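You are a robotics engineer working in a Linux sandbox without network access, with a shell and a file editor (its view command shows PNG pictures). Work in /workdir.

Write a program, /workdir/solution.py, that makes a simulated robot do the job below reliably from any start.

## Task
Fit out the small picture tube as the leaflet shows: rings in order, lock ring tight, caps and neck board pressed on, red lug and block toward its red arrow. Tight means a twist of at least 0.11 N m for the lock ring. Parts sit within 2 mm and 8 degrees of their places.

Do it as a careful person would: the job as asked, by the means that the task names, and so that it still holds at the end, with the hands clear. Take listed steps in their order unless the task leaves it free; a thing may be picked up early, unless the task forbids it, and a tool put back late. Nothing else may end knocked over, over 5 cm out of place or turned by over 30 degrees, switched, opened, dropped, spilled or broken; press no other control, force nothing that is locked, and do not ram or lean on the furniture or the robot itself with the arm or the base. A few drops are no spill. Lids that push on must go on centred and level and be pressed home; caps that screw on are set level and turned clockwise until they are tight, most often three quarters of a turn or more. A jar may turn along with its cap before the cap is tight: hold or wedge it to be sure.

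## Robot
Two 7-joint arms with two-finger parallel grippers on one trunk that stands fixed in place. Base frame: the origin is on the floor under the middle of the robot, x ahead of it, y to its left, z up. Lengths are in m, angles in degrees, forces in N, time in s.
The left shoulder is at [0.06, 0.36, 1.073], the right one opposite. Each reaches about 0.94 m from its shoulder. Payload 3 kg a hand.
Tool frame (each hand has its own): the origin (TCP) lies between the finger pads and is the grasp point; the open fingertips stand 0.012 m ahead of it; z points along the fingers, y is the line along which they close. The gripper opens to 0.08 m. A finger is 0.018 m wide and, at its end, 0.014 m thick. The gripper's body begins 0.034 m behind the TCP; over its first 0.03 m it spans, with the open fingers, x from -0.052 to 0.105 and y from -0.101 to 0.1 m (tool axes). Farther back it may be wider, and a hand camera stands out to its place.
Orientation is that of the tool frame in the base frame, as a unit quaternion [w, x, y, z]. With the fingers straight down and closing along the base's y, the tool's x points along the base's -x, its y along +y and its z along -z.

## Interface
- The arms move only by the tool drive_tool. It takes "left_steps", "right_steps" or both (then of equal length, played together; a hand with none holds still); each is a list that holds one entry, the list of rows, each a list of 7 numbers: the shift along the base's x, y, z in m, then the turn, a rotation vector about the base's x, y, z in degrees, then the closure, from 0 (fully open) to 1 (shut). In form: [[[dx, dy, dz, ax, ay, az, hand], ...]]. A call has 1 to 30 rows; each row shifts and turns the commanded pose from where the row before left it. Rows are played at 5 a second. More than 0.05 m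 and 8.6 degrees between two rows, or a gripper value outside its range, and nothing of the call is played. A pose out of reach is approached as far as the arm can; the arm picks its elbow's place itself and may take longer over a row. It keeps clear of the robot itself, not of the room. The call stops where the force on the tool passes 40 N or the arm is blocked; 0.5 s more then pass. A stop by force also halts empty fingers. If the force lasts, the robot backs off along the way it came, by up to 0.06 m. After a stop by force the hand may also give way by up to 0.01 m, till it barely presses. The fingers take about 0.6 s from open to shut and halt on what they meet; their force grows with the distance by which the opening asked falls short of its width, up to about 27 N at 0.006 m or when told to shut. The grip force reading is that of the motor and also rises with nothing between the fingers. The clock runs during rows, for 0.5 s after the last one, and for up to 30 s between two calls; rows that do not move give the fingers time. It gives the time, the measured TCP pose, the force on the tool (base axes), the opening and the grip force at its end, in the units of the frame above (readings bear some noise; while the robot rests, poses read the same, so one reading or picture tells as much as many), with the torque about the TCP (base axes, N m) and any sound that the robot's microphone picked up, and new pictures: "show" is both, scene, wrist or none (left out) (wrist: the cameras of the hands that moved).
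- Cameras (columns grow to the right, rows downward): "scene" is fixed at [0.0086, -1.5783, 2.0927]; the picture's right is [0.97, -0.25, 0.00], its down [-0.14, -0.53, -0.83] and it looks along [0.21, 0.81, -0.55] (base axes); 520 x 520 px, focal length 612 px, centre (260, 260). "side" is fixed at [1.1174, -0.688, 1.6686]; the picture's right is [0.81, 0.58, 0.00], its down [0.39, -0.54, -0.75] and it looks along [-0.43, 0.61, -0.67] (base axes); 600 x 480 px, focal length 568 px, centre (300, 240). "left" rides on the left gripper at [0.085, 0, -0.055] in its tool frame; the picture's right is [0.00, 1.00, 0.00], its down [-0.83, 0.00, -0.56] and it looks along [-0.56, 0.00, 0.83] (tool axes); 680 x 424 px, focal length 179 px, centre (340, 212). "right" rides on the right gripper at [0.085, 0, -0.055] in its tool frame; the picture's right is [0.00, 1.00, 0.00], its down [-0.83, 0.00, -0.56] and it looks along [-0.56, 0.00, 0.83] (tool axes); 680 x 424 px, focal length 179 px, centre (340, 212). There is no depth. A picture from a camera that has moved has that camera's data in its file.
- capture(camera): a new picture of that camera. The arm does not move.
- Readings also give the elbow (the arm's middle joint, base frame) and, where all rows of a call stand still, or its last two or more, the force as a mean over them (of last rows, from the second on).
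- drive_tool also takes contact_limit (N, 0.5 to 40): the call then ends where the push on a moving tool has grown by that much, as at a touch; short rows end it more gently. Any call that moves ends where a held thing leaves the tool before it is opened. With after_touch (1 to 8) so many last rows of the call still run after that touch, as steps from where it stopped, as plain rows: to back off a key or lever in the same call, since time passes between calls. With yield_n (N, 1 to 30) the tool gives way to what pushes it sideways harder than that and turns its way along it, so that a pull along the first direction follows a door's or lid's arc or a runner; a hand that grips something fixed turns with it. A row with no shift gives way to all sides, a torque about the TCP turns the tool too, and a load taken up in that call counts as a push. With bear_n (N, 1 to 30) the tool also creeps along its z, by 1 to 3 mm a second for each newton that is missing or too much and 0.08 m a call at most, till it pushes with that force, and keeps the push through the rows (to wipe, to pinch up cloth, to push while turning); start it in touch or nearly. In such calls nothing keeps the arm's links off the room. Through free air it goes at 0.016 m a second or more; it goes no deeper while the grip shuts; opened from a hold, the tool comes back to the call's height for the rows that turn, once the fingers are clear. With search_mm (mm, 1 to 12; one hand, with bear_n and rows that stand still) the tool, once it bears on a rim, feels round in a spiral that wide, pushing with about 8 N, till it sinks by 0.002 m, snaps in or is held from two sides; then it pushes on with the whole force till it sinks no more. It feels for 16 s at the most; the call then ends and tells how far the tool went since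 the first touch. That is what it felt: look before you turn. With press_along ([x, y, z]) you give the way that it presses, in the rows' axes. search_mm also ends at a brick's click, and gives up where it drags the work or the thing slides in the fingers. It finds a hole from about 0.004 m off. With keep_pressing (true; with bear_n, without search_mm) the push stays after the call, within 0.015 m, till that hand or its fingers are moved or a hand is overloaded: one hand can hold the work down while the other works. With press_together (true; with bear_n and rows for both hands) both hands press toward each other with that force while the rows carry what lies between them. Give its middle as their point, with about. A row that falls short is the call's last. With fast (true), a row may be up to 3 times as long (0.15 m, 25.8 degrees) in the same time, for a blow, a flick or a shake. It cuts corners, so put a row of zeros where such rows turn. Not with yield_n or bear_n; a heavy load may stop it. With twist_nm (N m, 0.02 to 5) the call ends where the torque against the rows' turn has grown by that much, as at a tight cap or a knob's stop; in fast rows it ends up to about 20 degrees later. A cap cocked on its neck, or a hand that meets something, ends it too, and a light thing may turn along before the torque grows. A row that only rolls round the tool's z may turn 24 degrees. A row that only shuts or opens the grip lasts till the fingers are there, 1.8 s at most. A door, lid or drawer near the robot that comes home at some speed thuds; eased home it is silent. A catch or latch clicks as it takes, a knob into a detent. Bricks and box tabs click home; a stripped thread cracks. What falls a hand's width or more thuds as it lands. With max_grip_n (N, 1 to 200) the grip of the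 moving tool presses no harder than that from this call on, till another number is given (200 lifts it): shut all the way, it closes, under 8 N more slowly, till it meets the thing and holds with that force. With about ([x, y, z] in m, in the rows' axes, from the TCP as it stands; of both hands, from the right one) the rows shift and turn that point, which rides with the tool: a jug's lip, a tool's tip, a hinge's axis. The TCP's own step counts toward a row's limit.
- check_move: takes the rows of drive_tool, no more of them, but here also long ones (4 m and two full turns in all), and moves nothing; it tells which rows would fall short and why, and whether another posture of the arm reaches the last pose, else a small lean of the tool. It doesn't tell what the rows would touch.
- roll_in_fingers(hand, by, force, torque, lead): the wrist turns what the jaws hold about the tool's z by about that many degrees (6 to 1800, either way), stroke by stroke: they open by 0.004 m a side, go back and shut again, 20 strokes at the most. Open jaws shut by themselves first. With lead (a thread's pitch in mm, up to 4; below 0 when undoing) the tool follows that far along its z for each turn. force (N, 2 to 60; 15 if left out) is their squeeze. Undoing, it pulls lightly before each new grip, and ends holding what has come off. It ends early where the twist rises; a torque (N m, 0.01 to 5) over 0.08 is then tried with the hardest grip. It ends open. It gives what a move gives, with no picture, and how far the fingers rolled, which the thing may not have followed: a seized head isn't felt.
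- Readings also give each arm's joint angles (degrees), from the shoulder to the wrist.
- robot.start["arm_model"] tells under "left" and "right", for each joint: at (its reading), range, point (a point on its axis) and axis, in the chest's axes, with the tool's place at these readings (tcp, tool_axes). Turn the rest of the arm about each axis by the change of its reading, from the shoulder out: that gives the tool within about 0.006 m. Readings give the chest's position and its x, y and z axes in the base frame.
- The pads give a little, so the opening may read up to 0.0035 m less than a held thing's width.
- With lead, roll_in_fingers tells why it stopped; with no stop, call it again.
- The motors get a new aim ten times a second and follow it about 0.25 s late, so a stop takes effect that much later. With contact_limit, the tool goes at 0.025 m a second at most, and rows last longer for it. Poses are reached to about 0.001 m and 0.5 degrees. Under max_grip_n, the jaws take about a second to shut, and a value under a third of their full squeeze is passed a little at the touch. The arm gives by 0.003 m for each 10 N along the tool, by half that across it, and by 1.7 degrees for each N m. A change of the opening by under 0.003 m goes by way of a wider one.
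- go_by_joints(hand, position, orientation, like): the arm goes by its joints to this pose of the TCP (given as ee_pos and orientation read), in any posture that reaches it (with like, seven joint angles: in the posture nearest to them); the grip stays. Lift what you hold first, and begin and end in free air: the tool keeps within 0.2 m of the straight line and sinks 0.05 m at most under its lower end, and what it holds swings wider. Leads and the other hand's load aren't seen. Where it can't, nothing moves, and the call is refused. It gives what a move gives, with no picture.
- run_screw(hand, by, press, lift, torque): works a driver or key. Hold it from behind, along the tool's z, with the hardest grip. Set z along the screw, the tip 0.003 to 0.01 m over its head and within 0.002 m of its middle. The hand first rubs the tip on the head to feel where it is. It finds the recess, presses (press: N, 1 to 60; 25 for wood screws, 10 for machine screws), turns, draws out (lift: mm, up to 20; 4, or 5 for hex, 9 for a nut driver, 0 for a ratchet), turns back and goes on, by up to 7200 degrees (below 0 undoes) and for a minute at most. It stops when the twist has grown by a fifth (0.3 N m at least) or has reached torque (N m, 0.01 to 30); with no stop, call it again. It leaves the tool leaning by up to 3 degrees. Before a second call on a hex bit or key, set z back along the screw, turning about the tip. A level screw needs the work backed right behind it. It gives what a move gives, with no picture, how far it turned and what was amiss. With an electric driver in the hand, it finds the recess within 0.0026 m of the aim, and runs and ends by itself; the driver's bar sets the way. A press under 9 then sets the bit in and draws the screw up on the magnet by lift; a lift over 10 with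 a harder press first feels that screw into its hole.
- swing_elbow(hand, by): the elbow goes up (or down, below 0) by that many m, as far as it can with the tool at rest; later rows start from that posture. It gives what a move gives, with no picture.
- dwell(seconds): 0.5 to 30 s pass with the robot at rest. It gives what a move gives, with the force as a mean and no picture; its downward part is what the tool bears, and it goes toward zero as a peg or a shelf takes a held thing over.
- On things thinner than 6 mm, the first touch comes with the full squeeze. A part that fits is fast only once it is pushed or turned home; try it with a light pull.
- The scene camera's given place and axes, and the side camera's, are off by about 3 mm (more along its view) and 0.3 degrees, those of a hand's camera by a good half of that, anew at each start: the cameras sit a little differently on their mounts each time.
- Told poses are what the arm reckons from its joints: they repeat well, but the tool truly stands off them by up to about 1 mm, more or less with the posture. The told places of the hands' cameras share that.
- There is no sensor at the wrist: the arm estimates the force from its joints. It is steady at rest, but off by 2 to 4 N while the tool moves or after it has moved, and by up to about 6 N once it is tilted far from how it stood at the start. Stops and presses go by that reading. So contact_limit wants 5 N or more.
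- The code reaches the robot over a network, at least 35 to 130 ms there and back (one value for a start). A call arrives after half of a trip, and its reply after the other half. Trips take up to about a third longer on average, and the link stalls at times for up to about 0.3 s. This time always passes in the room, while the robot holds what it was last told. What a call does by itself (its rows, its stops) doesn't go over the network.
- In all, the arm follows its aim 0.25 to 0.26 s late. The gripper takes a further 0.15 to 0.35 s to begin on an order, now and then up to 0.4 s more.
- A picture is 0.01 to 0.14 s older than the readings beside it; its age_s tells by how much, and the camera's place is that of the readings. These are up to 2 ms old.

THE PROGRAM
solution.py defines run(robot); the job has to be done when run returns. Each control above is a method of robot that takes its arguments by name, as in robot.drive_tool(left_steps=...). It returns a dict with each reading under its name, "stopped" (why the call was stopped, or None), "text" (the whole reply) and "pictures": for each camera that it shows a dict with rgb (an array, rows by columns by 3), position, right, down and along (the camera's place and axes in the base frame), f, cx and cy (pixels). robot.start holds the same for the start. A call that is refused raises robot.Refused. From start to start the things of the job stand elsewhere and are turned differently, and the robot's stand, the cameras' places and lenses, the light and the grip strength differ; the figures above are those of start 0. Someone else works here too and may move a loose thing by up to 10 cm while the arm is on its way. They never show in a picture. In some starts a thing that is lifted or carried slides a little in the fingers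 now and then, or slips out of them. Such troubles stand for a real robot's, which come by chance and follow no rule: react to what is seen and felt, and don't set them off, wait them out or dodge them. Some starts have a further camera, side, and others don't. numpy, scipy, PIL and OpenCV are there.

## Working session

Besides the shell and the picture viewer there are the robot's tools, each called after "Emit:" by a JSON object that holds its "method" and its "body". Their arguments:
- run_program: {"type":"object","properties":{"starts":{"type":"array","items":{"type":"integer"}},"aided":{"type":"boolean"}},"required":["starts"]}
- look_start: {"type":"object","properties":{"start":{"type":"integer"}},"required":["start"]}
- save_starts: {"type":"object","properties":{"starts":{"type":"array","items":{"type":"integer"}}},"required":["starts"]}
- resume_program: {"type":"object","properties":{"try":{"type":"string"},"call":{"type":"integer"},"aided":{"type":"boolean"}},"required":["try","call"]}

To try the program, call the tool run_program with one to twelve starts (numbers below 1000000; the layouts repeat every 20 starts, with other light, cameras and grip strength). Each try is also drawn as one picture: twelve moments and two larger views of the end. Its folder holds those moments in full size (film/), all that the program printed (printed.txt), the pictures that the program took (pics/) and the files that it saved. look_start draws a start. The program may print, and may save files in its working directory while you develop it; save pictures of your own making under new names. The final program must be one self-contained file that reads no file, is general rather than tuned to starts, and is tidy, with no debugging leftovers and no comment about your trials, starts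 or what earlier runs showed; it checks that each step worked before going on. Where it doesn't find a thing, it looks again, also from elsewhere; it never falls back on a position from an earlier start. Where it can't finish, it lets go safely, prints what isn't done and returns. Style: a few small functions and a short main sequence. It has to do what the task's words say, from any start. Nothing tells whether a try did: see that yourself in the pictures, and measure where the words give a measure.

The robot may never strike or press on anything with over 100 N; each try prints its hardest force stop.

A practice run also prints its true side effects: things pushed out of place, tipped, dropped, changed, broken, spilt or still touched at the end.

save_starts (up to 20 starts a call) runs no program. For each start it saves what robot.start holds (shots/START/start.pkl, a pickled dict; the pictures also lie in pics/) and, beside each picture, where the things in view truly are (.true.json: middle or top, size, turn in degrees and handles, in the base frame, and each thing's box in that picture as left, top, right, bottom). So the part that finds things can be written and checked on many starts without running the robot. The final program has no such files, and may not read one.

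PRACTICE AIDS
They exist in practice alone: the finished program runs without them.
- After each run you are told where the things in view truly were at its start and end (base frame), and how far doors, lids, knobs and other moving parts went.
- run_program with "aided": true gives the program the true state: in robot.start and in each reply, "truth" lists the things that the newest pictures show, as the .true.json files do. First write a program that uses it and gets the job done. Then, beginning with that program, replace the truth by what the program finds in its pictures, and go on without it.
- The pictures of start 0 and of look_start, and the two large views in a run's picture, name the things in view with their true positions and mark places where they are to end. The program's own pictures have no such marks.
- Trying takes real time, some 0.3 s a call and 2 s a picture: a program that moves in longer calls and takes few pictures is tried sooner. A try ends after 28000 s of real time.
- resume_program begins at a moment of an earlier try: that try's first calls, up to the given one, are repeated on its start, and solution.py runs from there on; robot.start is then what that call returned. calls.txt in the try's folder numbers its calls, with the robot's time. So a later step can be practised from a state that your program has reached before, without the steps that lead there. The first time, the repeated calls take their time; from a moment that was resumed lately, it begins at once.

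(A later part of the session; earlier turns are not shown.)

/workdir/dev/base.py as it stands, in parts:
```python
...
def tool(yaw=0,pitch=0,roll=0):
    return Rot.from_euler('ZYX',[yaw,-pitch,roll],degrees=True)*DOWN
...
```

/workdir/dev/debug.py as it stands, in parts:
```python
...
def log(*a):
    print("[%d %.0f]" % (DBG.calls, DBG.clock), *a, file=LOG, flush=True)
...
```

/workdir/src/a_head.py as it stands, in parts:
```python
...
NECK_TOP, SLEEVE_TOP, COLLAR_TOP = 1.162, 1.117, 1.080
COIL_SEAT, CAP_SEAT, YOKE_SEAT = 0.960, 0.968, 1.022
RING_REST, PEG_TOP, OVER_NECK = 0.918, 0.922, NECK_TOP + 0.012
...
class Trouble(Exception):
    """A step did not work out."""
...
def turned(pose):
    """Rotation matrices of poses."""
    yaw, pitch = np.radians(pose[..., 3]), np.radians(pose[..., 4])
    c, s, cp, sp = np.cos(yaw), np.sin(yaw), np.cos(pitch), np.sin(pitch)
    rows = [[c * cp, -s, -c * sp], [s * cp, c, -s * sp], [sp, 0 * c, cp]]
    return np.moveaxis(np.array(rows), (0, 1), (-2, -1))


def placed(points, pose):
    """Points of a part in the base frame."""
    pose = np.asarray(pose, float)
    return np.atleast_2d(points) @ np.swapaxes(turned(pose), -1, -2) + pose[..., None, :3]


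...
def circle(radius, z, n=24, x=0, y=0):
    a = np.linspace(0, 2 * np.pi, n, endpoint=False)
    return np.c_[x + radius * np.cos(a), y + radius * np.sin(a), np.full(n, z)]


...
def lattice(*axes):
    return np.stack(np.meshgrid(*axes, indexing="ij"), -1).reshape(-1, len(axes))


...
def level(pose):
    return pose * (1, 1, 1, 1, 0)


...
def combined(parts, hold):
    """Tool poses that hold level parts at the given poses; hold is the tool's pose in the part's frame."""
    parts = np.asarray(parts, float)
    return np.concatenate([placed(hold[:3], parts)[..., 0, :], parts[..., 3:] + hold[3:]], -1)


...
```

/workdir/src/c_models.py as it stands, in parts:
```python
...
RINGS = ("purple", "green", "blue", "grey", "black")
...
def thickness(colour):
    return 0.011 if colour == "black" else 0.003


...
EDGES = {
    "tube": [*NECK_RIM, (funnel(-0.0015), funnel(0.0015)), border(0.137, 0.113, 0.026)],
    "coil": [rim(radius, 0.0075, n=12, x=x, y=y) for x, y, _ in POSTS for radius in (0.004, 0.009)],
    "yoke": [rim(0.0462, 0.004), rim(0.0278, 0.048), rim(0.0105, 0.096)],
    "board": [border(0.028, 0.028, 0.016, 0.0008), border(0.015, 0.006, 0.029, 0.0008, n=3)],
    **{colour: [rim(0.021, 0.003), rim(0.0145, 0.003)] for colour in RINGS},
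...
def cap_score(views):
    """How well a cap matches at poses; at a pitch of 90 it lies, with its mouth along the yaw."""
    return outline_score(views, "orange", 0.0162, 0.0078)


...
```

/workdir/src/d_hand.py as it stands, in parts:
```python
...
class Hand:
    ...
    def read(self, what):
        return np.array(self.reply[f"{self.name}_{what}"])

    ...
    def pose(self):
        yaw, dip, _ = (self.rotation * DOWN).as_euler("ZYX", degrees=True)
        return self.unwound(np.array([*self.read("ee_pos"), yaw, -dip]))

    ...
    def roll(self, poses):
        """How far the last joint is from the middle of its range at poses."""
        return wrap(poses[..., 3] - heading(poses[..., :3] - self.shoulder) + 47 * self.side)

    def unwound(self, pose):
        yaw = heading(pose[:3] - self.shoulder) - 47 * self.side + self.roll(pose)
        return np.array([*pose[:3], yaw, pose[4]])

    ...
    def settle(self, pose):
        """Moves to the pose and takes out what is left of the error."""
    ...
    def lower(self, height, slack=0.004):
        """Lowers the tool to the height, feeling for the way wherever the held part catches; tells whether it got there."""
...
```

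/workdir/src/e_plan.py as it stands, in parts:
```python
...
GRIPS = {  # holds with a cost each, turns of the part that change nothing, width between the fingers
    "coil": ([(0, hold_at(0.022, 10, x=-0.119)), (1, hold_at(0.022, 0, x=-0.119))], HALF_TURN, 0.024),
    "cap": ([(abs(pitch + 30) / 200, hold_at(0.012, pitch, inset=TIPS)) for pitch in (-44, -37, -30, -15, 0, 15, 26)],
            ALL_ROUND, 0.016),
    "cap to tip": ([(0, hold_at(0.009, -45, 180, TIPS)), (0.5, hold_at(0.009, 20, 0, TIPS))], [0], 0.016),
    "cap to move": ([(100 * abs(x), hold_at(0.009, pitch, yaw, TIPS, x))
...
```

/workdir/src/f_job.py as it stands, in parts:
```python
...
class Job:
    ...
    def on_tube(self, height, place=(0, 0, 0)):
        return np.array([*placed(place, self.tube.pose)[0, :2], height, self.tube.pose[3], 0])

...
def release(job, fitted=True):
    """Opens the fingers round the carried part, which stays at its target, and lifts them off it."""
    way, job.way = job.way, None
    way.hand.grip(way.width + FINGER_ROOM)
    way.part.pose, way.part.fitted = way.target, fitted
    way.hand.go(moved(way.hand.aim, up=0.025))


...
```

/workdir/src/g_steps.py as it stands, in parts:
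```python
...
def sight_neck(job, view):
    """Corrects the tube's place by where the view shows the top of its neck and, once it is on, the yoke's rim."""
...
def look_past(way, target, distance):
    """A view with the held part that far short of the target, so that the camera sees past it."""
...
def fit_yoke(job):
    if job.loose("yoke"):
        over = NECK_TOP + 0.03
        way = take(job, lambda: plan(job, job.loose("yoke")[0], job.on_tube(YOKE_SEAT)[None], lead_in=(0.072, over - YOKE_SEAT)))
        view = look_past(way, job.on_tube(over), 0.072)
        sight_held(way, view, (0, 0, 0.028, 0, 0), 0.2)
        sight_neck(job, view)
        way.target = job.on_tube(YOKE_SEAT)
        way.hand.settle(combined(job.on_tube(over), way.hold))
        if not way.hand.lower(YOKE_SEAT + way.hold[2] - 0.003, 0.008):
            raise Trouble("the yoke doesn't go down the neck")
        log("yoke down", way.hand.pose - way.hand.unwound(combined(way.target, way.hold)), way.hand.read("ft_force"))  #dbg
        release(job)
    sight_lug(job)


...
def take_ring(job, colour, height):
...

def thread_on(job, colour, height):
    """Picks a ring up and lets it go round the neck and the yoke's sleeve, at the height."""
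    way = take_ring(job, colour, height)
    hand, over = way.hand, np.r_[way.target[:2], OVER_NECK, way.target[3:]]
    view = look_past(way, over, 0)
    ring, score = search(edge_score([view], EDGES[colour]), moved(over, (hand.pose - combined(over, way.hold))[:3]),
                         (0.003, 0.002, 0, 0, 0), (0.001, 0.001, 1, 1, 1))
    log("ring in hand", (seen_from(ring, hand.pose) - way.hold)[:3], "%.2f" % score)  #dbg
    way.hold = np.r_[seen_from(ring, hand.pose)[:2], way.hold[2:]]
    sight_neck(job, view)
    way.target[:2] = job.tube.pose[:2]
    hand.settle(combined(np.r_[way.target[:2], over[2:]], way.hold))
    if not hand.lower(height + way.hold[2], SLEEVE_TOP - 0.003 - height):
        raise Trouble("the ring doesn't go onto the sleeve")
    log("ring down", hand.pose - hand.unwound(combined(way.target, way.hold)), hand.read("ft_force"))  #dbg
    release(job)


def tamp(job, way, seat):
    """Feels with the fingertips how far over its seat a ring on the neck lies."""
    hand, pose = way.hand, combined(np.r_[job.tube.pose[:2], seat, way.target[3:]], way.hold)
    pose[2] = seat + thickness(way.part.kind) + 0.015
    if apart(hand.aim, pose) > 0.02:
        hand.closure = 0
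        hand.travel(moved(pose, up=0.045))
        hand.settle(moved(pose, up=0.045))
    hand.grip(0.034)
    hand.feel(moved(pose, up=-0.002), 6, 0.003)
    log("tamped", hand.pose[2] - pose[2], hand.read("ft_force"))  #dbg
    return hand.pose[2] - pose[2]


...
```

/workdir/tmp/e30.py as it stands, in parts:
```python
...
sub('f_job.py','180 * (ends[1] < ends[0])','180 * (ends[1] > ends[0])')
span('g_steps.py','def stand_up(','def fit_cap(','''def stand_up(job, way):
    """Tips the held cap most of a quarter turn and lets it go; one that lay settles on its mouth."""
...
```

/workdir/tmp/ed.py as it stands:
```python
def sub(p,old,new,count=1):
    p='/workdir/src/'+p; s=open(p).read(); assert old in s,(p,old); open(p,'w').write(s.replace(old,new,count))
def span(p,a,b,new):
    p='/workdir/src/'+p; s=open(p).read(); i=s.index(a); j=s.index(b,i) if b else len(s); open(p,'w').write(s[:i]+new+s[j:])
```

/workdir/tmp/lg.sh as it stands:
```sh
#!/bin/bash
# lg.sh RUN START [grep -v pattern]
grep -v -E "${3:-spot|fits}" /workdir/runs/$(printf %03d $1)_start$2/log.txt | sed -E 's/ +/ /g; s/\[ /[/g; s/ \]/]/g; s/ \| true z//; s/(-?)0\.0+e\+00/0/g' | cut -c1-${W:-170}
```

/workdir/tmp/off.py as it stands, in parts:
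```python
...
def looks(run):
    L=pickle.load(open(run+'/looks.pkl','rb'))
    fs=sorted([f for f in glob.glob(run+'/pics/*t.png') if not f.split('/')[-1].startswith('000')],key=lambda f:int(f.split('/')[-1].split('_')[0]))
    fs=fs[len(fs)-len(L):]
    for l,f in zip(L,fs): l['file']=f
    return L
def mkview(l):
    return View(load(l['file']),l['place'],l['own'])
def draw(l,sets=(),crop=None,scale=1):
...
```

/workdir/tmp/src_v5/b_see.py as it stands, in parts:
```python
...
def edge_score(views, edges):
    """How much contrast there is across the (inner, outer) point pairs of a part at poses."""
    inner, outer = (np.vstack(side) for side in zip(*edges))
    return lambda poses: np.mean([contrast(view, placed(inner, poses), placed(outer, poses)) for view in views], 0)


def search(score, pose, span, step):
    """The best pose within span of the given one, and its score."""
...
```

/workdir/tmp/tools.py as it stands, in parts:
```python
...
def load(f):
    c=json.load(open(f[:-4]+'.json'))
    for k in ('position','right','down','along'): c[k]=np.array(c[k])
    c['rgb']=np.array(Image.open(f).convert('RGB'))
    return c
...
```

View /workdir/tmp/v1.png

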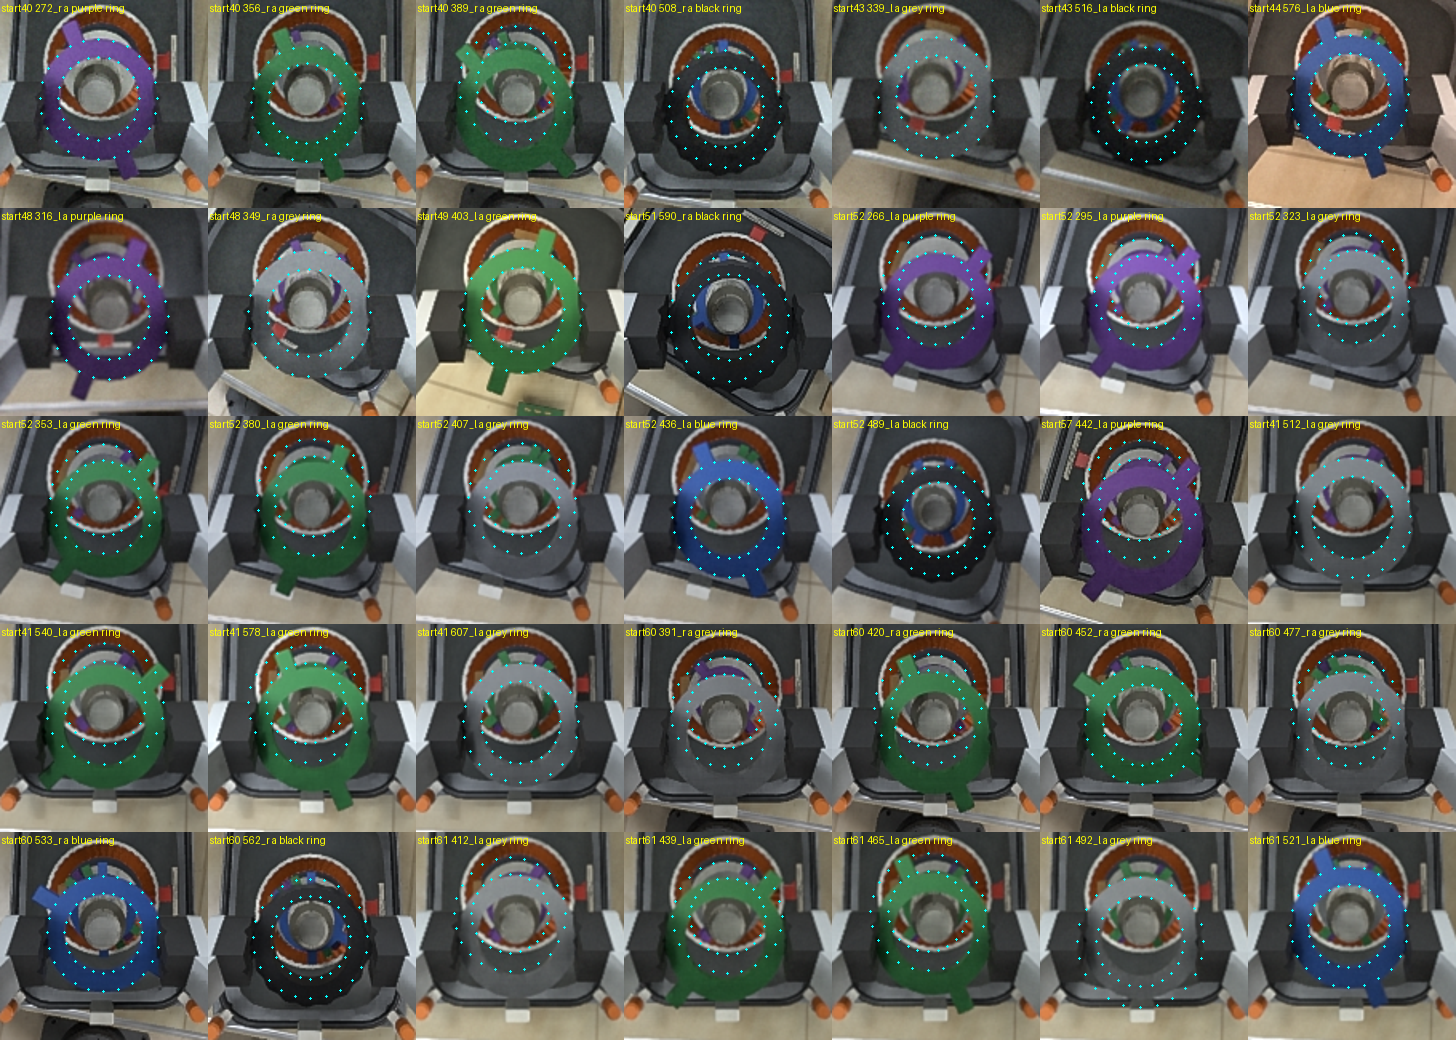

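```bash
cd /workdir; cat > tmp/r7.py <<'EOF'
exec(open('/workdir/tmp/off.py').read())
import warnings; warnings.simplefilter('ignore')
S=pickle.load(open('/workdir/tmp/r5.pkl','rb'))
G=lattice(np.arange(-0.005,0.0101,0.001),np.arange(-0.002,0.0021,0.001),np.arange(-0.002,0.0121,0.002))
D=[]
for run,c,col,l,d,sc,t in S:
    v=mkview(l); hold=GRIPS[col][0][0][1]; tool=l['pose']
    part=np.r_[tool[:3]-hold[:3]@turned(level(tool)).T,tool[3],0]
    poses=np.c_[placed(-G,part),np.tile(part[3:],(len(G),1))]
    light=np.log(v.rgb+7)
    h=thickness(col); ro,ri,zi=(0.0207,0.013,0.004) if col=='black' else (0.021,0.0145,0.003)
    rd=lambda r,z: v.read(light,placed(circle(r,z,32),poses)).astype('f2')
    D.append(dict(s=(run,c,col,d*1000,t),oo=rd(ro+0.0008,h),oi=rd(ro-0.0008,h),m=rd((ro+ri)/2,h),ii=rd(ri+0.0008,zi),io=rd(ri-0.0008,zi)))
pickle.dump((G,D),open('/workdir/tmp/r7.pkl','wb'))
EOF
python3 tmp/r7.py; cat > tmp/r8.py <<'EOF'
import pickle,numpy as np,warnings; warnings.simplefilter('ignore')
np.set_printoptions(precision=1,suppress=True,linewidth=200)
G,D=pickle.load(open('/workdir/tmp/r7.pkl','rb')); G=G*1000
T={('62',348):(6.2,.5,7),('79',442):(2.5,.2,7.6),('79',534):(.9,.3,5.4),('40',316):(-.5,0,8.2)}
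n=lambda a:np.linalg.norm(a,axis=-1)
for d in D:
    for k in ('oo','oi','m','ii','io'): d[k]=np.float32(d[k])
    d['eo'],d['ei'],d['bo'],d['bi']=n(d['oo']-d['oi']),n(d['ii']-d['io']),n(d['oi']-d['m']),n(d['ii']-d['m'])
    d['al']=n(d['m']-np.roll(d['m'],1,1))
def ev(name,f,show=False):
    bad=[];mg=[]
    for d in D:
        s=f(d); t=np.array(T.get(d['s'][:2],d['s'][3]))
        near=n((G-t)[:,:2])<2.6; m=s[near].max()-s[~near].max(); mg.append(m/abs(s.max()-np.median(s)))
        if m<0: bad.append((d['s'][:3],G[s.argmax()]))
    print(name,len(bad),np.percentile(mg,[0,2,5,10,50])*100,bad[:4] if show else '')
M=lambda a:np.nanmean(a,1)
for k in (2,4,8):
    ev('edge %d'%k,lambda d:M(np.tanh(k*d['eo']))+M(np.tanh(k*d['ei'])))
    for w in (0.5,1,2):
        ev('  edge-band %d %.1f'%(k,w),lambda d:M(np.tanh(k*d['eo']))+M(np.tanh(k*d['ei']))-w*(M(np.tanh(k*d['bo']))+M(np.tanh(k*d['bi']))),True)
for w in (0.5,1,2): ev('raw %.1f'%w,lambda d:M(np.tanh(4*d['eo']))+M(np.tanh(4*d['ei']))-4*w*(M(d['bo'])+M(d['bi'])),True)
EOF
python3 tmp/r8.py
```

```text
edge 2 34 [-25.3 -19.6 -14.5  -8.7  18.2] 
  edge-band 2 0.5 0 [12.5 20.9 27.  42.  56. ] []
  edge-band 2 1.0 1 [-1.6 11.1 20.6 34.5 52.8] [(('61', 526, 'black'), array([-1.,  1.,  2.]))]
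  edge-band 2 2.0 2 [-10.2   6.3  12.7  25.4  44.3] [(('61', 526, 'black'), array([-1.,  1.,  2.])), (('62', 572, 'black'), array([-2.,  1.,  6.]))]
edge 4 6 [-9.5 -0.9  4.9  9.1 28.7] 
  edge-band 4 0.5 0 [ 4.1 10.5 21.4 33.5 59.2] []
  edge-band 4 1.0 2 [-7.6  7.7 12.6 28.  51.1] [(('61', 526, 'black'), array([-1.,  1.,  2.])), (('62', 572, 'black'), array([-2.,  1.,  4.]))]
  edge-band 4 2.0 4 [-10.9   1.    6.8  23.6  42.3] [(('44', 592, 'black'), array([ 2.,  0., -2.])), (('61', 526, 'black'), array([-1.,  1.,  2.])), (('62', 572, 'black'), array([-2.,  1.,  4.])), (('73', 759, 'black'), array([ 0., -2.,  2.]))]
edge 8 2 [-6.3  6.6  8.3 11.8 26.5] 
  edge-band 8 0.5 1 [-3.2  6.2 12.  26.4 55.8] [(('61', 526, 'black'), array([-1.,  1.,  2.]))]
  edge-band 8 1.0 4 [-6.1  1.3  7.6 21.8 45. ] [(('44', 592, 'black'), array([ 2.,  0., -2.])), (('51', 539, 'black'), array([-1.,  0.,  6.])), (('61', 526, 'black'), array([-2.,  0.,  8.])), (('62', 572, 'black'), array([ 0.,  2., -2.]))]
  edge-band 8 2.0 5 [-9.5 -1.4  7.1 17.2 35.8] [(('43', 468, 'black'), array([ 0., -1., 12.])), (('51', 539, 'black'), array([-1.,  0.,  6.])), (('61', 526, 'black'), array([-2.,  0.,  8.])), (('64', 502, 'black'), array([-2.,  0., 10.]))]
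raw 0.5 5 [-10.2  -1.5  12.9  21.6  40.8] [(('40', 462, 'black'), array([-1.,  1.,  6.])), (('45', 440, 'black'), array([-2., -2.,  6.])), (('48', 494, 'black'), array([ 6., -2., 12.])), (('61', 526, 'black'), array([-2.,  1.,  4.]))]
raw 1.0 7 [-17.2  -5.4   6.1  16.7  35.4] [(('40', 462, 'black'), array([-2.,  0.,  6.])), (('45', 440, 'black'), array([-4.,  0.,  8.])), (('48', 494, 'black'), array([ 6., -2., 12.])), (('52', 443, 'black'), array([-2.,  0.,  6.]))]
raw 2.0 7 [-20.7  -7.4   3.   14.3  32. ] [(('45', 440, 'black'), array([-1., -2.,  8.])), (('48', 494, 'black'), array([ 6., -2., 12.])), (('52', 443, 'black'), array([-2.,  0.,  6.])), (('61', 526, 'black'), array([-2.,  1.,  4.]))]
```

```bash
cd /workdir; cat > tmp/e31.py <<'EOF'
import sys; sys.path.insert(0,'/workdir/tmp')
from ed import *
span('g_steps.py','def thread_on(','def tamp(','''def sight_ring(way, view):
    """Corrects the hold by where the view shows the ring: its rims are edges, and the band between them has none."""
    (outer, _), (_, inner) = edges = EDGES[way.part.kind]
    rims, band = edge_score([view], edges), edge_score([view], [(side, (outer + inner) / 2) for side in (outer, inner)])
    tool = level(way.hand.pose)

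    def score(holds):
        poses = tool - holds @ turned(tool).T @ np.eye(3, 5)
        return rims(poses) - 0.6 * band(poses)
    hold, best = search(score, way.hold[:3] + (0.002, 0, 0.004), (0.007, 0.001, 0.006), (0.001, 0.001, 0.002))
    log("ring in hand", hold - way.hold[:3], "%.2f" % best)  #dbg
    way.hold = np.r_[hold[:2], way.hold[2:]]


def thread_on(job, colour, height):
    """Picks a ring up and lets it go round the neck and the yoke's sleeve, at the height."""
    way = take_ring(job, colour, height)
    hand, over = way.hand, np.r_[way.target[:2], OVER_NECK, way.target[3:]]
    view = look_past(way, over, 0)
    sight_ring(way, view)
    sight_neck(job, view)
    way.target[:2] = job.tube.pose[:2]
    hand.settle(combined(np.r_[way.target[:2], over[2:]], way.hold))
    if not hand.lower(height + way.hold[2], SLEEVE_TOP - 0.003 - height):
        raise Trouble("the ring doesn't go onto the sleeve")
    log("ring down", hand.pose - hand.unwound(combined(way.target, way.hold)), hand.read("ft_force"))  #dbg
    release(job)


''')
sub('g_steps.py','''        view = look_past(way, job.on_tube(over), 0.072)
''','''        view, lowest = look_past(way, job.on_tube(over), 0.072), YOKE_SEAT + way.hold[2] - 0.003
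''')
sub('g_steps.py','way.hand.lower(YOKE_SEAT + way.hold[2] - 0.003, 0.008)','way.hand.lower(lowest, max(YOKE_SEAT + way.hold[2] + 0.005 - lowest, 0.008))')
EOF
python3 tmp/e31.py; cat > tmp/r9.py <<'EOF'
exec(open('/workdir/tmp/off.py').read())
S=pickle.load(open('/workdir/tmp/r5.pkl','rb')); N=SimpleNamespace; R=[]
for run,c,col,l,d,sc,t in S:
    h=GRIPS[col][0][0][1]; w=N(hand=N(pose=l['pose']),part=N(kind=col),hold=h.copy())
    sight_ring(w,mkview(l)); o=(w.hold-h)[:2]*1000
    R.append((col,np.r_[o,o-d[:2]*1000]))
    if np.linalg.norm(o-d[:2]*1000)>1.3 or t: print(run,c,col,d*1000,t,'->',o.round(1))
for col in RINGS:
    a=np.array([r for c,r in R if c==col]); print(col,np.median(a,0),a.std(0))
EOF
python3 tmp/r9.py
```

```text
40 316 green [-2.  -0.8 -0. ] 2 -> [-0.5 -0.1]
40 462 black [ 1.2 -1.   0. ] 1 -> [ 1.3 -0.8]
43 298 grey [ 4.   0.4 -0. ] 2 -> [ 2.3 -0.6]
43 468 black [2.2 0.4 0. ] 1 -> [ 2.6 -0.8]
44 592 black [-0.6  0.4  0. ] 0 -> [1.6 0.2]
52 392 blue [ 0.4 -0.3 -0. ] 1 -> [ 0.  -0.3]
52 443 black [1.  0.4 0. ] 1 -> [ 2.1 -0.8]
55 468 black [-0.4 -0.3  0. ] 0 -> [1.7 0.1]
60 514 black [ 0.9 -0.4  0. ] 0 -> [ 2.6 -0.3]
61 526 black [ 0.9 -0.9  0. ] 2 -> [ 1.4 -0.3]
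62 348 grey [-3.1  0.5 -0. ] 4 -> [6.1 0.6]
62 406 grey [-0.5  0.3 -0. ] 1 -> [-0.7  0.2]
62 572 black [-0.1 -1.   0. ] 0 -> [ 1.4 -0.1]
64 502 black [0.6 0.4 0. ] 1 -> [1.1 0.4]
67 690 black [-0.5  0.   0. ] 0 -> [ 0.9 -0.4]
76 392 green [ 1.1  0.1 -0. ] 0 -> [-0.3  0. ]
76 548 black [1.1 0.8 0. ] 0 -> [2.4 0.2]
79 442 green [-2.6 -1.4 -0. ] 4 -> [2.3 0.3]
79 534 blue [ 2.9  1.3 -0. ] 2 -> [0.9 0.4]
purple [-0.4062 -0.125  -0.3437  0.025 ] [1.0029 0.25   0.2554 0.25  ]
green [-0.2656 -0.0312 -0.4562  0.1   ] [0.8537 0.2271 0.8864 0.3136]
blue [-0.1406 -0.0156 -0.475   0.0406] [1.2129 0.2311 0.3282 0.2234]
grey [-0.3437 -0.0625 -0.3125 -0.0125] [1.2791 0.3129 1.4484 0.3059]
black [ 1.3437 -0.0625  0.4281 -0.075 ] [1.2223 0.521  0.7369 0.522 ]
```

```bash
cd /workdir; W=190 tmp/lg.sh 26 73 "fits|spot" | grep -B28 -A32 "TROUBLE" | cut -c1-190; echo ----79;  W=190 tmp/lg.sh 26 79 "fits|spot" | grep -B7 -A9 "TROUBLE a cap"
```

```text
[60 94] way cap None left 0.2 [0.4358 -0.2317 0.9199 150. -30.] [0.6606 0.29 0.9879 63.125 -30.]
[68 120] top 1.0024625
[68 120] fine cap [0.4404 -0.2354 0.9 0. 0.] 0.00 
[76 133] way cap None right 0.3 [0.704 -0.1815 0.9199 165. -30.] [0.6704 0.0511 0.9879 160.625 -30.]
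[84 158] fine cap [0.7068 -0.1805 0.9 0.9375 90.] 0.63 
[84 158] way cap cap to move right 0.6 [0.7059 -0.1805 0.9172 180.9375 -20.] [0.5074 -0.2339 0.9252 480. -20.]
[90 166] fine cap [0.7066 -0.1803 0.9 0.9375 90.] 0.61 
[95 172] took [0.0003 0.0005 0.0001 -0.118 -0.1485] 0.0148
[104 186] way cap None right 0.3 [0.5077 -0.2345 0.9282 480. -15.] [0.6725 0.0504 0.9882 138.125 -15.]
[110 208] fine cap [0.5076 -0.2348 0.908 -58.5938 90.] 0.68 
[116 213] mouth [np.float32(0.14337063), np.float32(0.24804075)]
[116 213] way cap cap to move right 0.1 [0.5072 -0.2341 0.9252 481.4062 -20.] [0.5085 -0.2342 0.9252 30. -20.]
[122 221] top 0.96153736
[122 221] fine cap [0.5077 -0.2353 0.908 0. 0.] 0.71 
[122 221] way cap None right 0.3 [0.5076 -0.2352 0.9282 481. -15.] [0.6725 0.0504 0.9882 138.125 -15.]
[128 242] top 0.9710644
[128 242] fine cap [0.5077 -0.2351 0.908 0. 0.] 0.72 
[133 249] took [0.0004 0.0003 -0.0002 -0.3973 -0.1828] 0.0148
[140 259] pin [-0.0013 -0.0024] 0.47
[144 263] >> r stopped in row 4 (right hand): touch [0.6719 0.0477 0.9987 137.8146 -15.2112] [1.4 0.5 1.4]
[144 263] down [0.0008 -0.0003 0.0105 -0.3104 -0.2112] [1.4 0.5 1.4]
[145 280] >> r the right tool went since the first touch: [-0.0027, -0.0058, -0.0044] [0.6689 0.0418 0.994 136.9139 -14.5707] [-5. -5. 8.6]
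[145 280] pressed False [-0.0022 -0.0062 0.0058 -1.2111 0.4293] [-5. -5. 8.6]
[148 282] pin [0.0002 0.0009] 0.51
[152 286] >> r stopped in row 4 (right hand): touch [0.6723 0.049 0.9986 138.0582 -14.9142] [0.2 -0.9 1.1]
[152 286] down [0.0009 0.0001 0.0104 -0.0668 0.0858] [0.2 -0.9 1.1]
[153 298] >> r the right tool went since the first touch: [-0.0069, 0.0103, -0.0114]|stopped in row 10 (right hand): it sank and bears again, or is held from two sides [0.6648 0.0589 0.9868 
[153 298] pressed False [-0.0066 0.01 -0.0014 -0.6591 -0.7171] [-0.1 -0.2 1.1]
[153 298] TROUBLE a cap the cap didn't snap on
[153 298] ===== a cap
[172 325] tube tube [0.5709 0.1647 0.9 -87.1875 0.] 0.38 
[172 325] way cap None left 0.2 [0.5057 -0.234 0.9279 511. -30.] [0.661 0.2903 0.9879 62.8125 -30.]
[180 351] fine cap [0.5078 -0.2326 0.908 -58.5938 90.] 0.61 
[188 361] mouth [np.float32(0.16971333), np.float32(0.111566104)]
[188 361] way cap cap to move right 0.1 [0.5073 -0.2318 0.9252 481.4062 -20.] [0.5085 -0.2342 0.9252 30. -20.]
[199 380] fine cap [0.5078 -0.2335 0.908 -56.7188 90.] 0.68 
[204 387] took [-0.0006 0.0003 -0.0003 -0.0203 0.1685] 0.0148
[214 403] way cap None left 0.2 [0.5058 -0.2335 0.9279 150. -30.] [0.661 0.2903 0.9879 62.8125 -30.]
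[225 437] fine cap [0.5078 -0.2345 0.908 31.4062 90.] 0.54 
[231 442] mouth [np.float32(0.1114842), np.float32(0.049895115)]
[231 442] way cap cap to tip left 1.0 [0.5039 -0.2369 0.9238 31.4062 20.] [0.5039 -0.2369 0.9238 31.4062 20.]
[240 460] fine cap [0.5082 -0.2342 0.908 33.2812 90.] 0.64 
[245 467] took [0.0004 0.0003 -0.0007 0.1449 -0.0591] 0.0148
[255 486] way cap None left 0.2 [0.5058 -0.2335 0.9279 510. -30.] [0.661 0.2903 0.9879 62.8125 -30.]
[261 508] top 1.0034041
[261 508] fine cap [0.5022 -0.2358 0.908 0. 0.] 0.61 
[266 514] took [-0.0002 -0.0002 -0.0003 0.0483 -0.0581] 0.0148
[274 530] pin [0.0002 -0.0008] 0.44
[278 535] >> l stopped in row 4 (left hand): touch [0.6612 0.2904 0.989 62.7158 -29.9128] [-0.5 1.1 3.1]
[278 535] down [-0. 0.0009 0.0011 -0.0967 0.0872] [-0.5 1.1 3.1]
[279 539] >> l the left tool went since the first touch: [0.0003, 0.0005, -0.003]|heard: snap|stopped in row 10 (left hand): it sank and bears again, or is held from two sides [0.6617 0.2908
[279 539] pressed True [0.0005 0.0013 -0.0021 0.0975 -0.4935] [-1.1 -1.5 2.5]
[281 542] ===== a cap
[281 542] way cap None right 0.4 [0.7003 -0.2709 0.9191 150. -44.] [0.4663 0.2803 0.9871 160.3125 -44.]
[292 569] fine cap [0.7042 -0.2719 0.9 15.4688 90.] 0.59 
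[292 569] way cap cap to move right 3.5 [0.7012 -0.2728 0.9172 15.4688 -20.] [0.5051 -0.2362 0.9252 30. -20.]
[300 583] fine cap [0.7045 -0.272 0.9 16.4062 90.] 0.55 
[305 590] took [0.0003 0.0009 0.0015 -0.1262 0.031] 0.014
[311 600] >> r stopped in row 6 (right hand): touch [0.5056 -0.236 0.9256 29.9461 -19.982] [0.3 -1.3 0.2]
[314 603] way cap None right 0.2 [0.5066 -0.2326 0.9279 120. -30.] [0.4681 0.2797 0.9879 160.3125 -30.]
[320 617] fine cap [0.5074 -0.2353 0.908 28.5938 90.] 0.54 
----79
[173 261] pressed True [-0.0002 -0.0015 -0.0002 0.1516 -0.9575] [0.8 -0.7 1.2]
[175 264] ===== a cap
[175 264] way cap None right 0.9 [0.7286 -0.3895 0.9191 120. -44.] [0.6642 0.2441 0.9871 211.9375 -44.]
[183 274] top 0.9810372
[183 274] fine cap [0.7321 -0.391 0.9 0. 0.] 0.66 
[187 278] >> r stopped in row 3 (right hand): touch [0.7302 -0.3867 0.9471 121.9368 -43.8086] [1.8 -1.2 -0.5]
[188 279] >> r stopped in row 2 (right hand): touch [0.7304 -0.3857 0.9479 121.3303 -43.8074] [0.8 -0.4 0.2]
[188 279] TROUBLE a cap the fingers came down on something
[188 279] ===== a cap
[198 294] tube tube [0.7492 0.1177 0.9 -96.0938 0.] 0.42 
[198 294] way cap None right 1.0 [0.7342 -0.3875 0.9191 60. -44.] [0.6638 0.2439 0.9871 211.4062 -44.]
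[209 311] top 1.1303692
[209 311] fine cap [0.7322 -0.3912 0.9 0. 0.] 0.71 
[213 315] >> r stopped in row 6 (right hand): touch [0.7338 -0.3876 0.9266 59.5727 -44.1071] [0. 0.2 2.]
[214 316] >> r stopped in row 2 (right hand): touch [0.7347 -0.3875 0.9261 59.4883 -43.8244] [0. -0.9 1.9]
[214 316] TROUBLE a cap the fingers came down on something
[214 316] ===== a cap
[224 331] tube tube [0.749 0.1178 0.9 -96.2188 0.] 0.42 
[224 331] way cap None right 1.5 [0.7322 -0.3859 0.9183 270. 26.] [0.6629 0.2437 0.9863 31.2812 26.]
[237 353] top 1.1529244
[237 353] fine cap [0.7321 -0.3893 0.9 0. 0.] 0.64 
[242 359] took [-0.0001 -0. -0.0002 0.5064 -0.2479] 0.0146
[249 370] pin [-0.0002 0.0001] 0.29
[253 373] >> r stopped in row 3 (right hand): touch [0.6626 0.2429 0.9974 31.5369 25.72] [-1.4 -0.1 -0.4]
[253 373] down [-0.0001 -0.0008 0.0111 0.2557 -0.28] [-1.4 -0.1 -0.4]
```

```bash
cd /workdir; cat > tmp/v1.py <<'EOF'
exec(open('/workdir/tmp/off.py').read())
L=looks('/workdir/runs/026_start73')
ls=[l for l in L if 104<=l['call']<=128]
W=Image.new('RGB',(1400,624))
for i,l in enumerate(ls): W.paste(draw(l,crop=((0.5077,-0.235,0.916),25),scale=4),(i*200,0))
print([l['call'] for l in ls])
L=looks('/workdir/runs/026_start79')
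ls=[l for l in L if l['call'] in (183,209)]
for i,l in enumerate(ls): W.paste(draw(l),(i*680,200))
W.save('tmp/v1.png')
EOF
python3 tmp/v1.py; grep -E "^\[(110|122|128) " runs/026_start73/log.txt | cut -c1-200; W=170 tmp/lg.sh 26 41 "fits|spot" | sed -n '/= a cap/,/TROUBLE/p' | cut -c1-170 | tail -42
```

```text
[107, 110, 113, 116, 119, 122, 125, 128]
[110 208]    fits ['0.900/0:0.39', '0.900/90:0.42', '0.908/0:0.56', '0.908/90:0.59', '0.922/0:0.20', '0.922/90:0.33']
[110 208] fine cap [  0.5076  -0.2348   0.908  -58.5938  90.    ] 0.68 
[122 221]    fits ['0.900/0:0.36', '0.900/90:0.45', '0.908/0:0.52', '0.908/90:0.51', '0.922/0:0.19', '0.922/90:0.33']
[122 221] top 0.96153736
[122 221] fine cap [ 0.5077 -0.2353  0.908   0.      0.    ] 0.71 
[122 221] way cap None right 0.3 [  0.5076  -0.2352   0.9282 481.     -15.    ] [  0.6725   0.0504   0.9882 138.125  -15.    ]
[128 242]    fits ['0.900/0:0.35', '0.900/90:0.42', '0.908/0:0.52', '0.908/90:0.51', '0.922/0:0.20', '0.922/90:0.22']
[128 242] top 0.9710644
[128 242] fine cap [ 0.5077 -0.2351  0.908   0.      0.    ] 0.72 
[730 1159] 70 [2. -3.7 -2.3] 0.0418 
[732 1162] stroke -0.07
[736 1171] 70 [0.4 -1.9 0.] 0.0414 
[738 1174] stroke 0.04
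[742 1184] 70 [2.7 -5. -1.2] 0.0407 
[744 1187] stroke -0.08
[748 1196] 70 [1.1 -1.8 -1.1] 0.0418 
[750 1199] stroke 0.04
[754 1209] 70 [1.6 -2. -0.5] 0.0414 
[756 1212] stroke 0.03
[760 1222] 70 [0.6 -2.4 -3.9] 0.0411 
[762 1226] stroke -0.06
[766 1235] 70 [2.8 -2.1 1.4] 0.0418 
[768 1238] stroke -0.02
[772 1246] 20 [1.2 -3.9 3.1] 0.0414 
[774 1250] stroke 0.03
[777 1254] 20 [0.8 -3.7 -0.2] 0.0414 
[779 1258] stroke -0.01
[782 1263] 20 [0.2 -3.9 -1.] 0.0414 
[784 1266] stroke 0.02
[788 1274] 20 [-0.3 -3.2 -0.3] 0.0414 
[790 1277] stroke 0.03
[793 1282] 20 [0.6 -4.1 -1.] 0.0414 
[795 1286] stroke -0.02
[798 1291] 20 [0. -3.2 -1.3] 0.0414 
[800 1294] stroke 0.24
[804 1306] >> l BY JOINTS [-138.8 53. 145.3 116.2 -28.6 109. -41.] -> [-26.5 -36.6 -0.1 118.8 -0.1 97.7 -76.4] [0.3598 0.5106 1.303 -49.7984 -0.0482] [1.2 -0.9 0.1]
[806 1308] ===== turning the lug to the arrow
[814 1322] tube tube [0.7779 0.2203 0.9 3.0312 0.] 0.44 
[819 1326] lug yoke [0.7779 0.2203 1.022 -3.4375 0.] 0.68 
[824 1336] neck [-0.0001 0.0001] 0.88 tube [0.7778 0.2204 0.9 3.0312 0.] 0.54 
[839 1358] tube tube [0.7775 0.2205 0.9 2.7188 0.] 0.45 
[844 1362] lug yoke [0.7775 0.2205 1.022 3.4688 0.] 0.72 
[844 1362] ===== the neck board
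[844 1362] way board board by its edges left 1.8 [0.7262 0.5059 0.928 87.6562 -15.] [0.7775 0.2205 1.182 182.7188 -15.]
[853 1377] fine board [0.7272 0.5056 0.908 -91.6562 0.] 0.44 
[858 1384] took [0.0001 0.0002 -0.0004 0.0256 -0.0344] 0.0551
[866 1398] neck [0.0002 0.] 0.90 tube [0.7777 0.2205 0.9 2.7188 0.] 0.59 
[870 1404] >> l stopped in row 5 (left hand): touch [0.7779 0.2201 1.1737 -177.238 -15.1763] [-0.3 -2.3 -4.6]
[870 1404] down [0.0002 -0.0004 0.0057 0.0433 -0.1763] [-0.3 -2.3 -4.6]
[871 1411] >> l the left tool went since the first touch: [-0.0003, 0.0001, -0.0056]|heard: snap|stopped in row 10 (left hand): it sank and bears again, or is held from t
[871 1411] pressed True [0.0001 -0. -0.0003 -0.2143 -1.785] [-4.5 -2.1 -1.5]
```

View /workdir/tmp/v1.png

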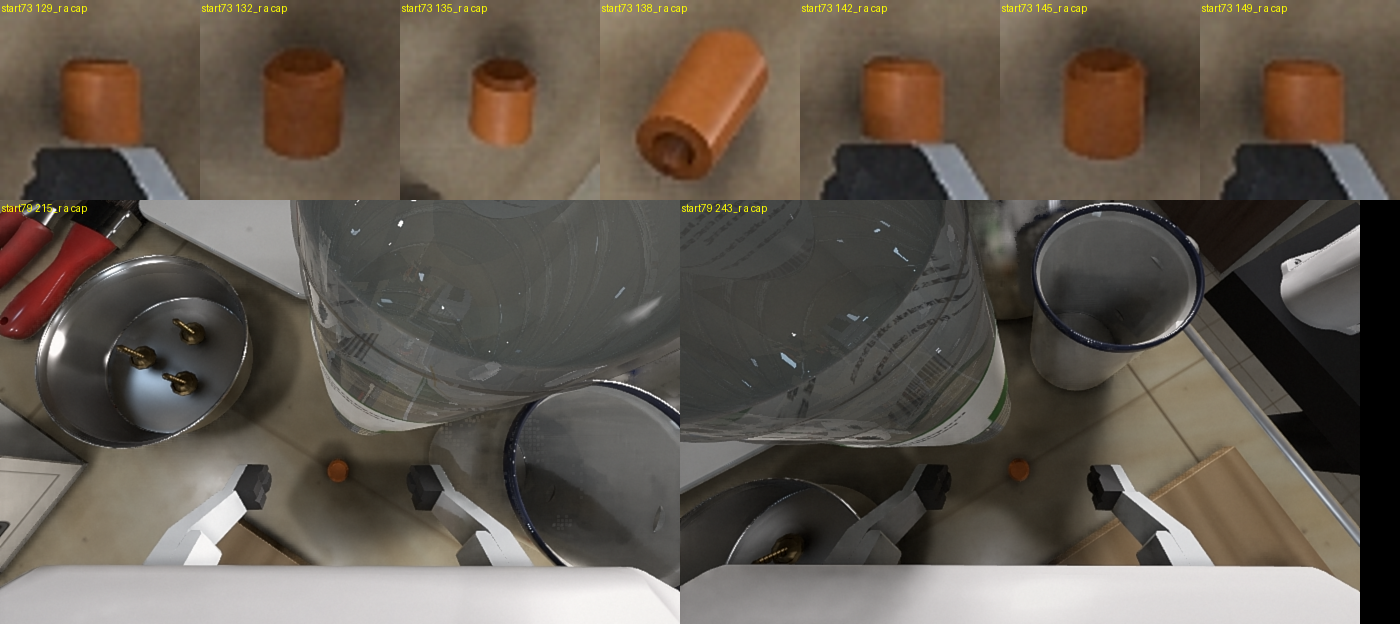

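```bash
cd /workdir; W=150 tmp/lg.sh 26 41 "spot" | grep -B34 "TROUBLE" | cut -c1-150; cat > tmp/c9.py <<'EOF'
exec(open('/workdir/tmp/off.py').read())
import re
S=[]
for run in sorted(glob.glob('/workdir/runs/02[0256]_start*')):
    try: L=looks(run); log=open(run+'/log.txt').read().split('\n')
    except Exception: continue
    if 'own' not in L[0]: continue
    for i,line in enumerate(log):
        m=re.match(r'\[(\d+) \d+\] fine cap \[(.*?)\] (\S+)(.*)',line)
        if not m or float(m.group(3))<0.35: continue
        c=int(m.group(1)); ls=[l for l in L if l['call']<=c][-2:]; p=np.array(m.group(2).split(),float)
        t=re.search(r'tilt (\d+)',m.group(4)); tilt=int(t.group(1)) if t else p[4]
        if run.endswith('026_start73') and c in (122,128): tilt=90
        if 15<tilt<75 or 105<tilt<165: continue
        S.append((run[-11:],c,ls,p,75<=tilt<=105))
print(len(S),sum(s[4] for s in S))
R=[]
for name,c,ls,p,lying in S:
    vs=[mkview(l) for l in ls]; r=[]
    for pitch in (0,90):
        q,s=search(cap_score(vs),p*(1,1,1,0,0)+(0,0,0,0,pitch),(0.002,0.002,0,pitch,0),(0.002,0.002,1,15,1))
        r.append([s]+[search(cap_score([v]),q,(0.001,0.001,0,0,0),(0.001,0.001,1,1,1))[1] for v in vs])
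    R.append((name,c,lying,np.array(r)))
pickle.dump((S,R),open('/workdir/tmp/c9.pkl','wb'))
for k,f in (('joint',lambda r:r[:,0]),('each',lambda r:r[:,1:].mean(1)),('first',lambda r:r[:,1]),('last',lambda r:r[:,2])):
    for ly in (0,1):
        m=sorted((round(float(np.diff(f(r))[0]),3),n,c) for n,c,l,r in R if l==ly)
        print(k,ly,m[:6] if ly else m[-6:],m[len(m)//2][0])
EOF
python3 tmp/c9.py
```

```text
[139 253] ===== a cap
[139 253] way cap None right 0.8 [0.7479 -0.2811 0.9191 120. -44.] [0.6598 0.1177 0.9871 204.9062 -44.]
[150 274] fits ['0.900/0:0.52', '0.900/90:0.31', '0.908/0:0.42', '0.908/90:0.27', '0.922/0:0.17', '0.922/90:0.16']
[150 274] top 0.97958547
[150 274] fine cap [0.7489 -0.2841 0.9 0. 0.] 0.61 
[155 280] took [-0.0003 -0.0002 0.0002 -0.248 -0.3398] 0.0148
[162 290] pin [0.0015 -0.] 0.41
[165 293] >> r stopped in row 3 (right hand): touch [0.6613 0.1181 0.9984 204.3781 -44.2173] [-0.2 -1.5 1.2]
[165 293] down [0. 0.0004 0.0113 -0.5282 -0.2173] [-0.2 -1.5 1.2]
[166 302] >> r the right tool went since the first touch: [-0.0013, 0.0009, -0.0011]|heard: snap|stopped in row 10 (right hand): it sank and bears aga
[166 302] pressed True [-0.0008 0.0003 -0. -0.7588 -1.4767] [3.8 0.5 1.9]
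[168 304] ===== a cap
[168 304] way cap None left 1.2 [0.6206 -0.1581 0.9183 0. 26.] [0.8899 0.3234 0.9863 309.9062 26.]
[179 325] fits ['0.900/0:0.40', '0.900/90:0.57', '0.908/0:0.22', '0.908/90:0.28', '0.922/0:0.15', '0.922/90:0.20']
[179 325] fine cap [0.6268 -0.1596 0.9 8.4375 90.] 0.61 
[179 325] way cap cap to move right 0.8 [0.6268 -0.1596 0.9215 98.4375 0.] [0.6781 -0.1685 0.9295 90. 0.]
[190 346] fits ['0.900/0:0.39', '0.900/90:0.38', '0.908/0:0.27', '0.908/90:0.28', '0.922/0:0.16', '0.922/90:0.14']
[190 346] top 1.0166427
[190 346] fine cap [0.6263 -0.1577 0.9 0. 0.] 0.38 
[190 346] way cap None left 1.2 [0.621 -0.1571 0.9183 353. 26.] [0.8899 0.3234 0.9863 309.9062 26.]
[201 363] fits ['0.900/0:0.38', '0.900/90:0.55', '0.908/0:0.22', '0.908/90:0.28', '0.922/0:0.14', '0.922/90:0.19']
[201 363] fine cap [0.6272 -0.1594 0.9 8.9062 90.] 0.61 
[201 363] way cap cap to move right 0.8 [0.6272 -0.1594 0.9215 98.9062 0.] [0.6781 -0.1685 0.9295 90. 0.]
[212 382] fits ['0.900/0:0.39', '0.900/90:0.37', '0.908/0:0.25', '0.908/90:0.29', '0.922/0:0.16', '0.922/90:0.16']
[212 382] top 1.000307
[212 382] fine cap [0.6262 -0.1579 0.9 0. 0.] 0.38 
[212 382] way cap None left 1.2 [0.6209 -0.1574 0.9183 354. 26.] [0.8899 0.3234 0.9863 309.9062 26.]
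[216 396] >> r BY JOINTS [-129.6 58.4 143.7 115.3 -33.4 113.2 -38.2] -> [-14.6 -37. -7.3 118.7 -4.7 98.1 -74.1] [0.3599 -0.51 1.3025 52.8737 -0.2564] 
[225 409] fits ['0.900/0:0.39', '0.900/90:0.58', '0.908/0:0.21', '0.908/90:0.30', '0.922/0:0.15', '0.922/90:0.19']
[225 409] fine cap [0.6274 -0.1593 0.9 9.8438 90.] 0.61 
[225 409] way cap cap to move right 0.8 [0.6274 -0.1593 0.9215 99.8438 0.] [0.6781 -0.1685 0.9295 90. 0.]
[236 429] fits ['0.900/0:0.39', '0.900/90:0.39', '0.908/0:0.27', '0.908/90:0.28', '0.922/0:0.17', '0.922/90:0.16']
[236 429] top 0.99893874
[236 429] fine cap [0.6259 -0.1579 0.9 0. 0.] 0.37 
[236 429] TROUBLE a cap the part doesn't stay where it was seen
285 126
joint 0 [(-0.106, '025_start44', 137), (-0.097, '026_start79', 237), (-0.078, '025_start52', 153), (-0.021, '026_start41', 212), (-0.006, '026_start41', 190), (-0.004, '026_start41', 236)] -0.254
joint 1 [(-0.013, '025_start41', 172), (-0.009, '026_start73', 128), (-0.007, '026_start73', 122), (-0.005, '/020_start7', 151), (0.001, '022_start33', 115), (0.003, '026_start73', 300)] 0.131
each 0 [(-0.109, '025_start55', 123), (-0.061, '025_start43', 163), (-0.057, '025_start52', 153), (-0.028, '026_start41', 212), (-0.021, '026_start41', 190), (0.005, '026_start41', 236)] -0.25
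each 1 [(-0.035, '026_start73', 90), (-0.03, '026_start73', 128), (-0.021, '026_start73', 122), (-0.015, '022_start33', 115), (-0.011, '025_start41', 172), (-0.009, '026_start73', 300)] 0.128
first 0 [(-0.065, '026_start41', 212), (-0.065, '026_start66', 74), (-0.063, '025_start44', 137), (-0.051, '022_start33', 178), (-0.037, '026_start41', 236), (-0.027, '025_start51', 153)] -0.209
first 1 [(-0.094, '/020_start7', 355), (-0.063, '/020_start7', 151), (-0.058, '025_start41', 244), (-0.041, '025_start41', 172), (-0.039, '025_start41', 500), (-0.037, '026_start77', 169)] 0.146
last 0 [(0.055, '/020_start3', 165), (0.057, '026_start79', 237), (0.059, '020_start10', 123), (0.059, '026_start49', 188), (0.092, '025_start43', 163), (0.13, '025_start52', 153)] -0.297
last 1 [(-0.136, '022_start33', 363), (-0.12, '022_start37', 1054), (-0.119, '022_start37', 1032), (-0.107, '026_start73', 300), (-0.055, '022_start37', 1076), (-0.047, '022_start37', 891)] 0.113
```

```bash
cd /workdir; cat > tmp/c10.py <<'EOF'
import pickle,re,numpy as np
S,R=pickle.load(open('/workdir/tmp/c9.pkl','rb')); out={0:[],1:[]}
for name,c,ls,p,lying in S:
    if name=='026_start41' and c in (190,212,236): lying=True
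    log=open('/workdir/runs/'+name.strip('/')+'/log.txt').read()
    f=re.search(r'\[%d \d+\]    fits (.*)'%c,log).group(1); F=[(float(h),int(t),float(s)) for h,t,s in re.findall(r"([\d.]+)/(\d+):([-\d.]+)",f)]
    out[int(lying)].append((round(max(s for h,t,s in F if t==90)-max(s for h,t,s in F if t==0),2),name,c))
print(sorted(out[0])[-8:]); print(sorted(out[1])[:10])
EOF
python3 tmp/c10.py
```

```text
[(-0.12, '020_start10', 123), (-0.12, '026_start77', 329), (-0.12, '026_start79', 159), (-0.11, '025_start41', 297), (-0.11, '025_start43', 163), (-0.1, '025_start44', 137), (-0.09, '026_start79', 237), (-0.08, '025_start52', 153)]
[(-0.02, '026_start41', 212), (-0.01, '025_start41', 172), (-0.01, '026_start41', 190), (-0.01, '026_start73', 122), (-0.01, '026_start73', 128), (0.0, '026_start41', 236), (0.0, '026_start73', 90), (0.0, '026_start73', 300), (0.01, '022_start33', 115), (0.01, '022_start37', 1032)]
```

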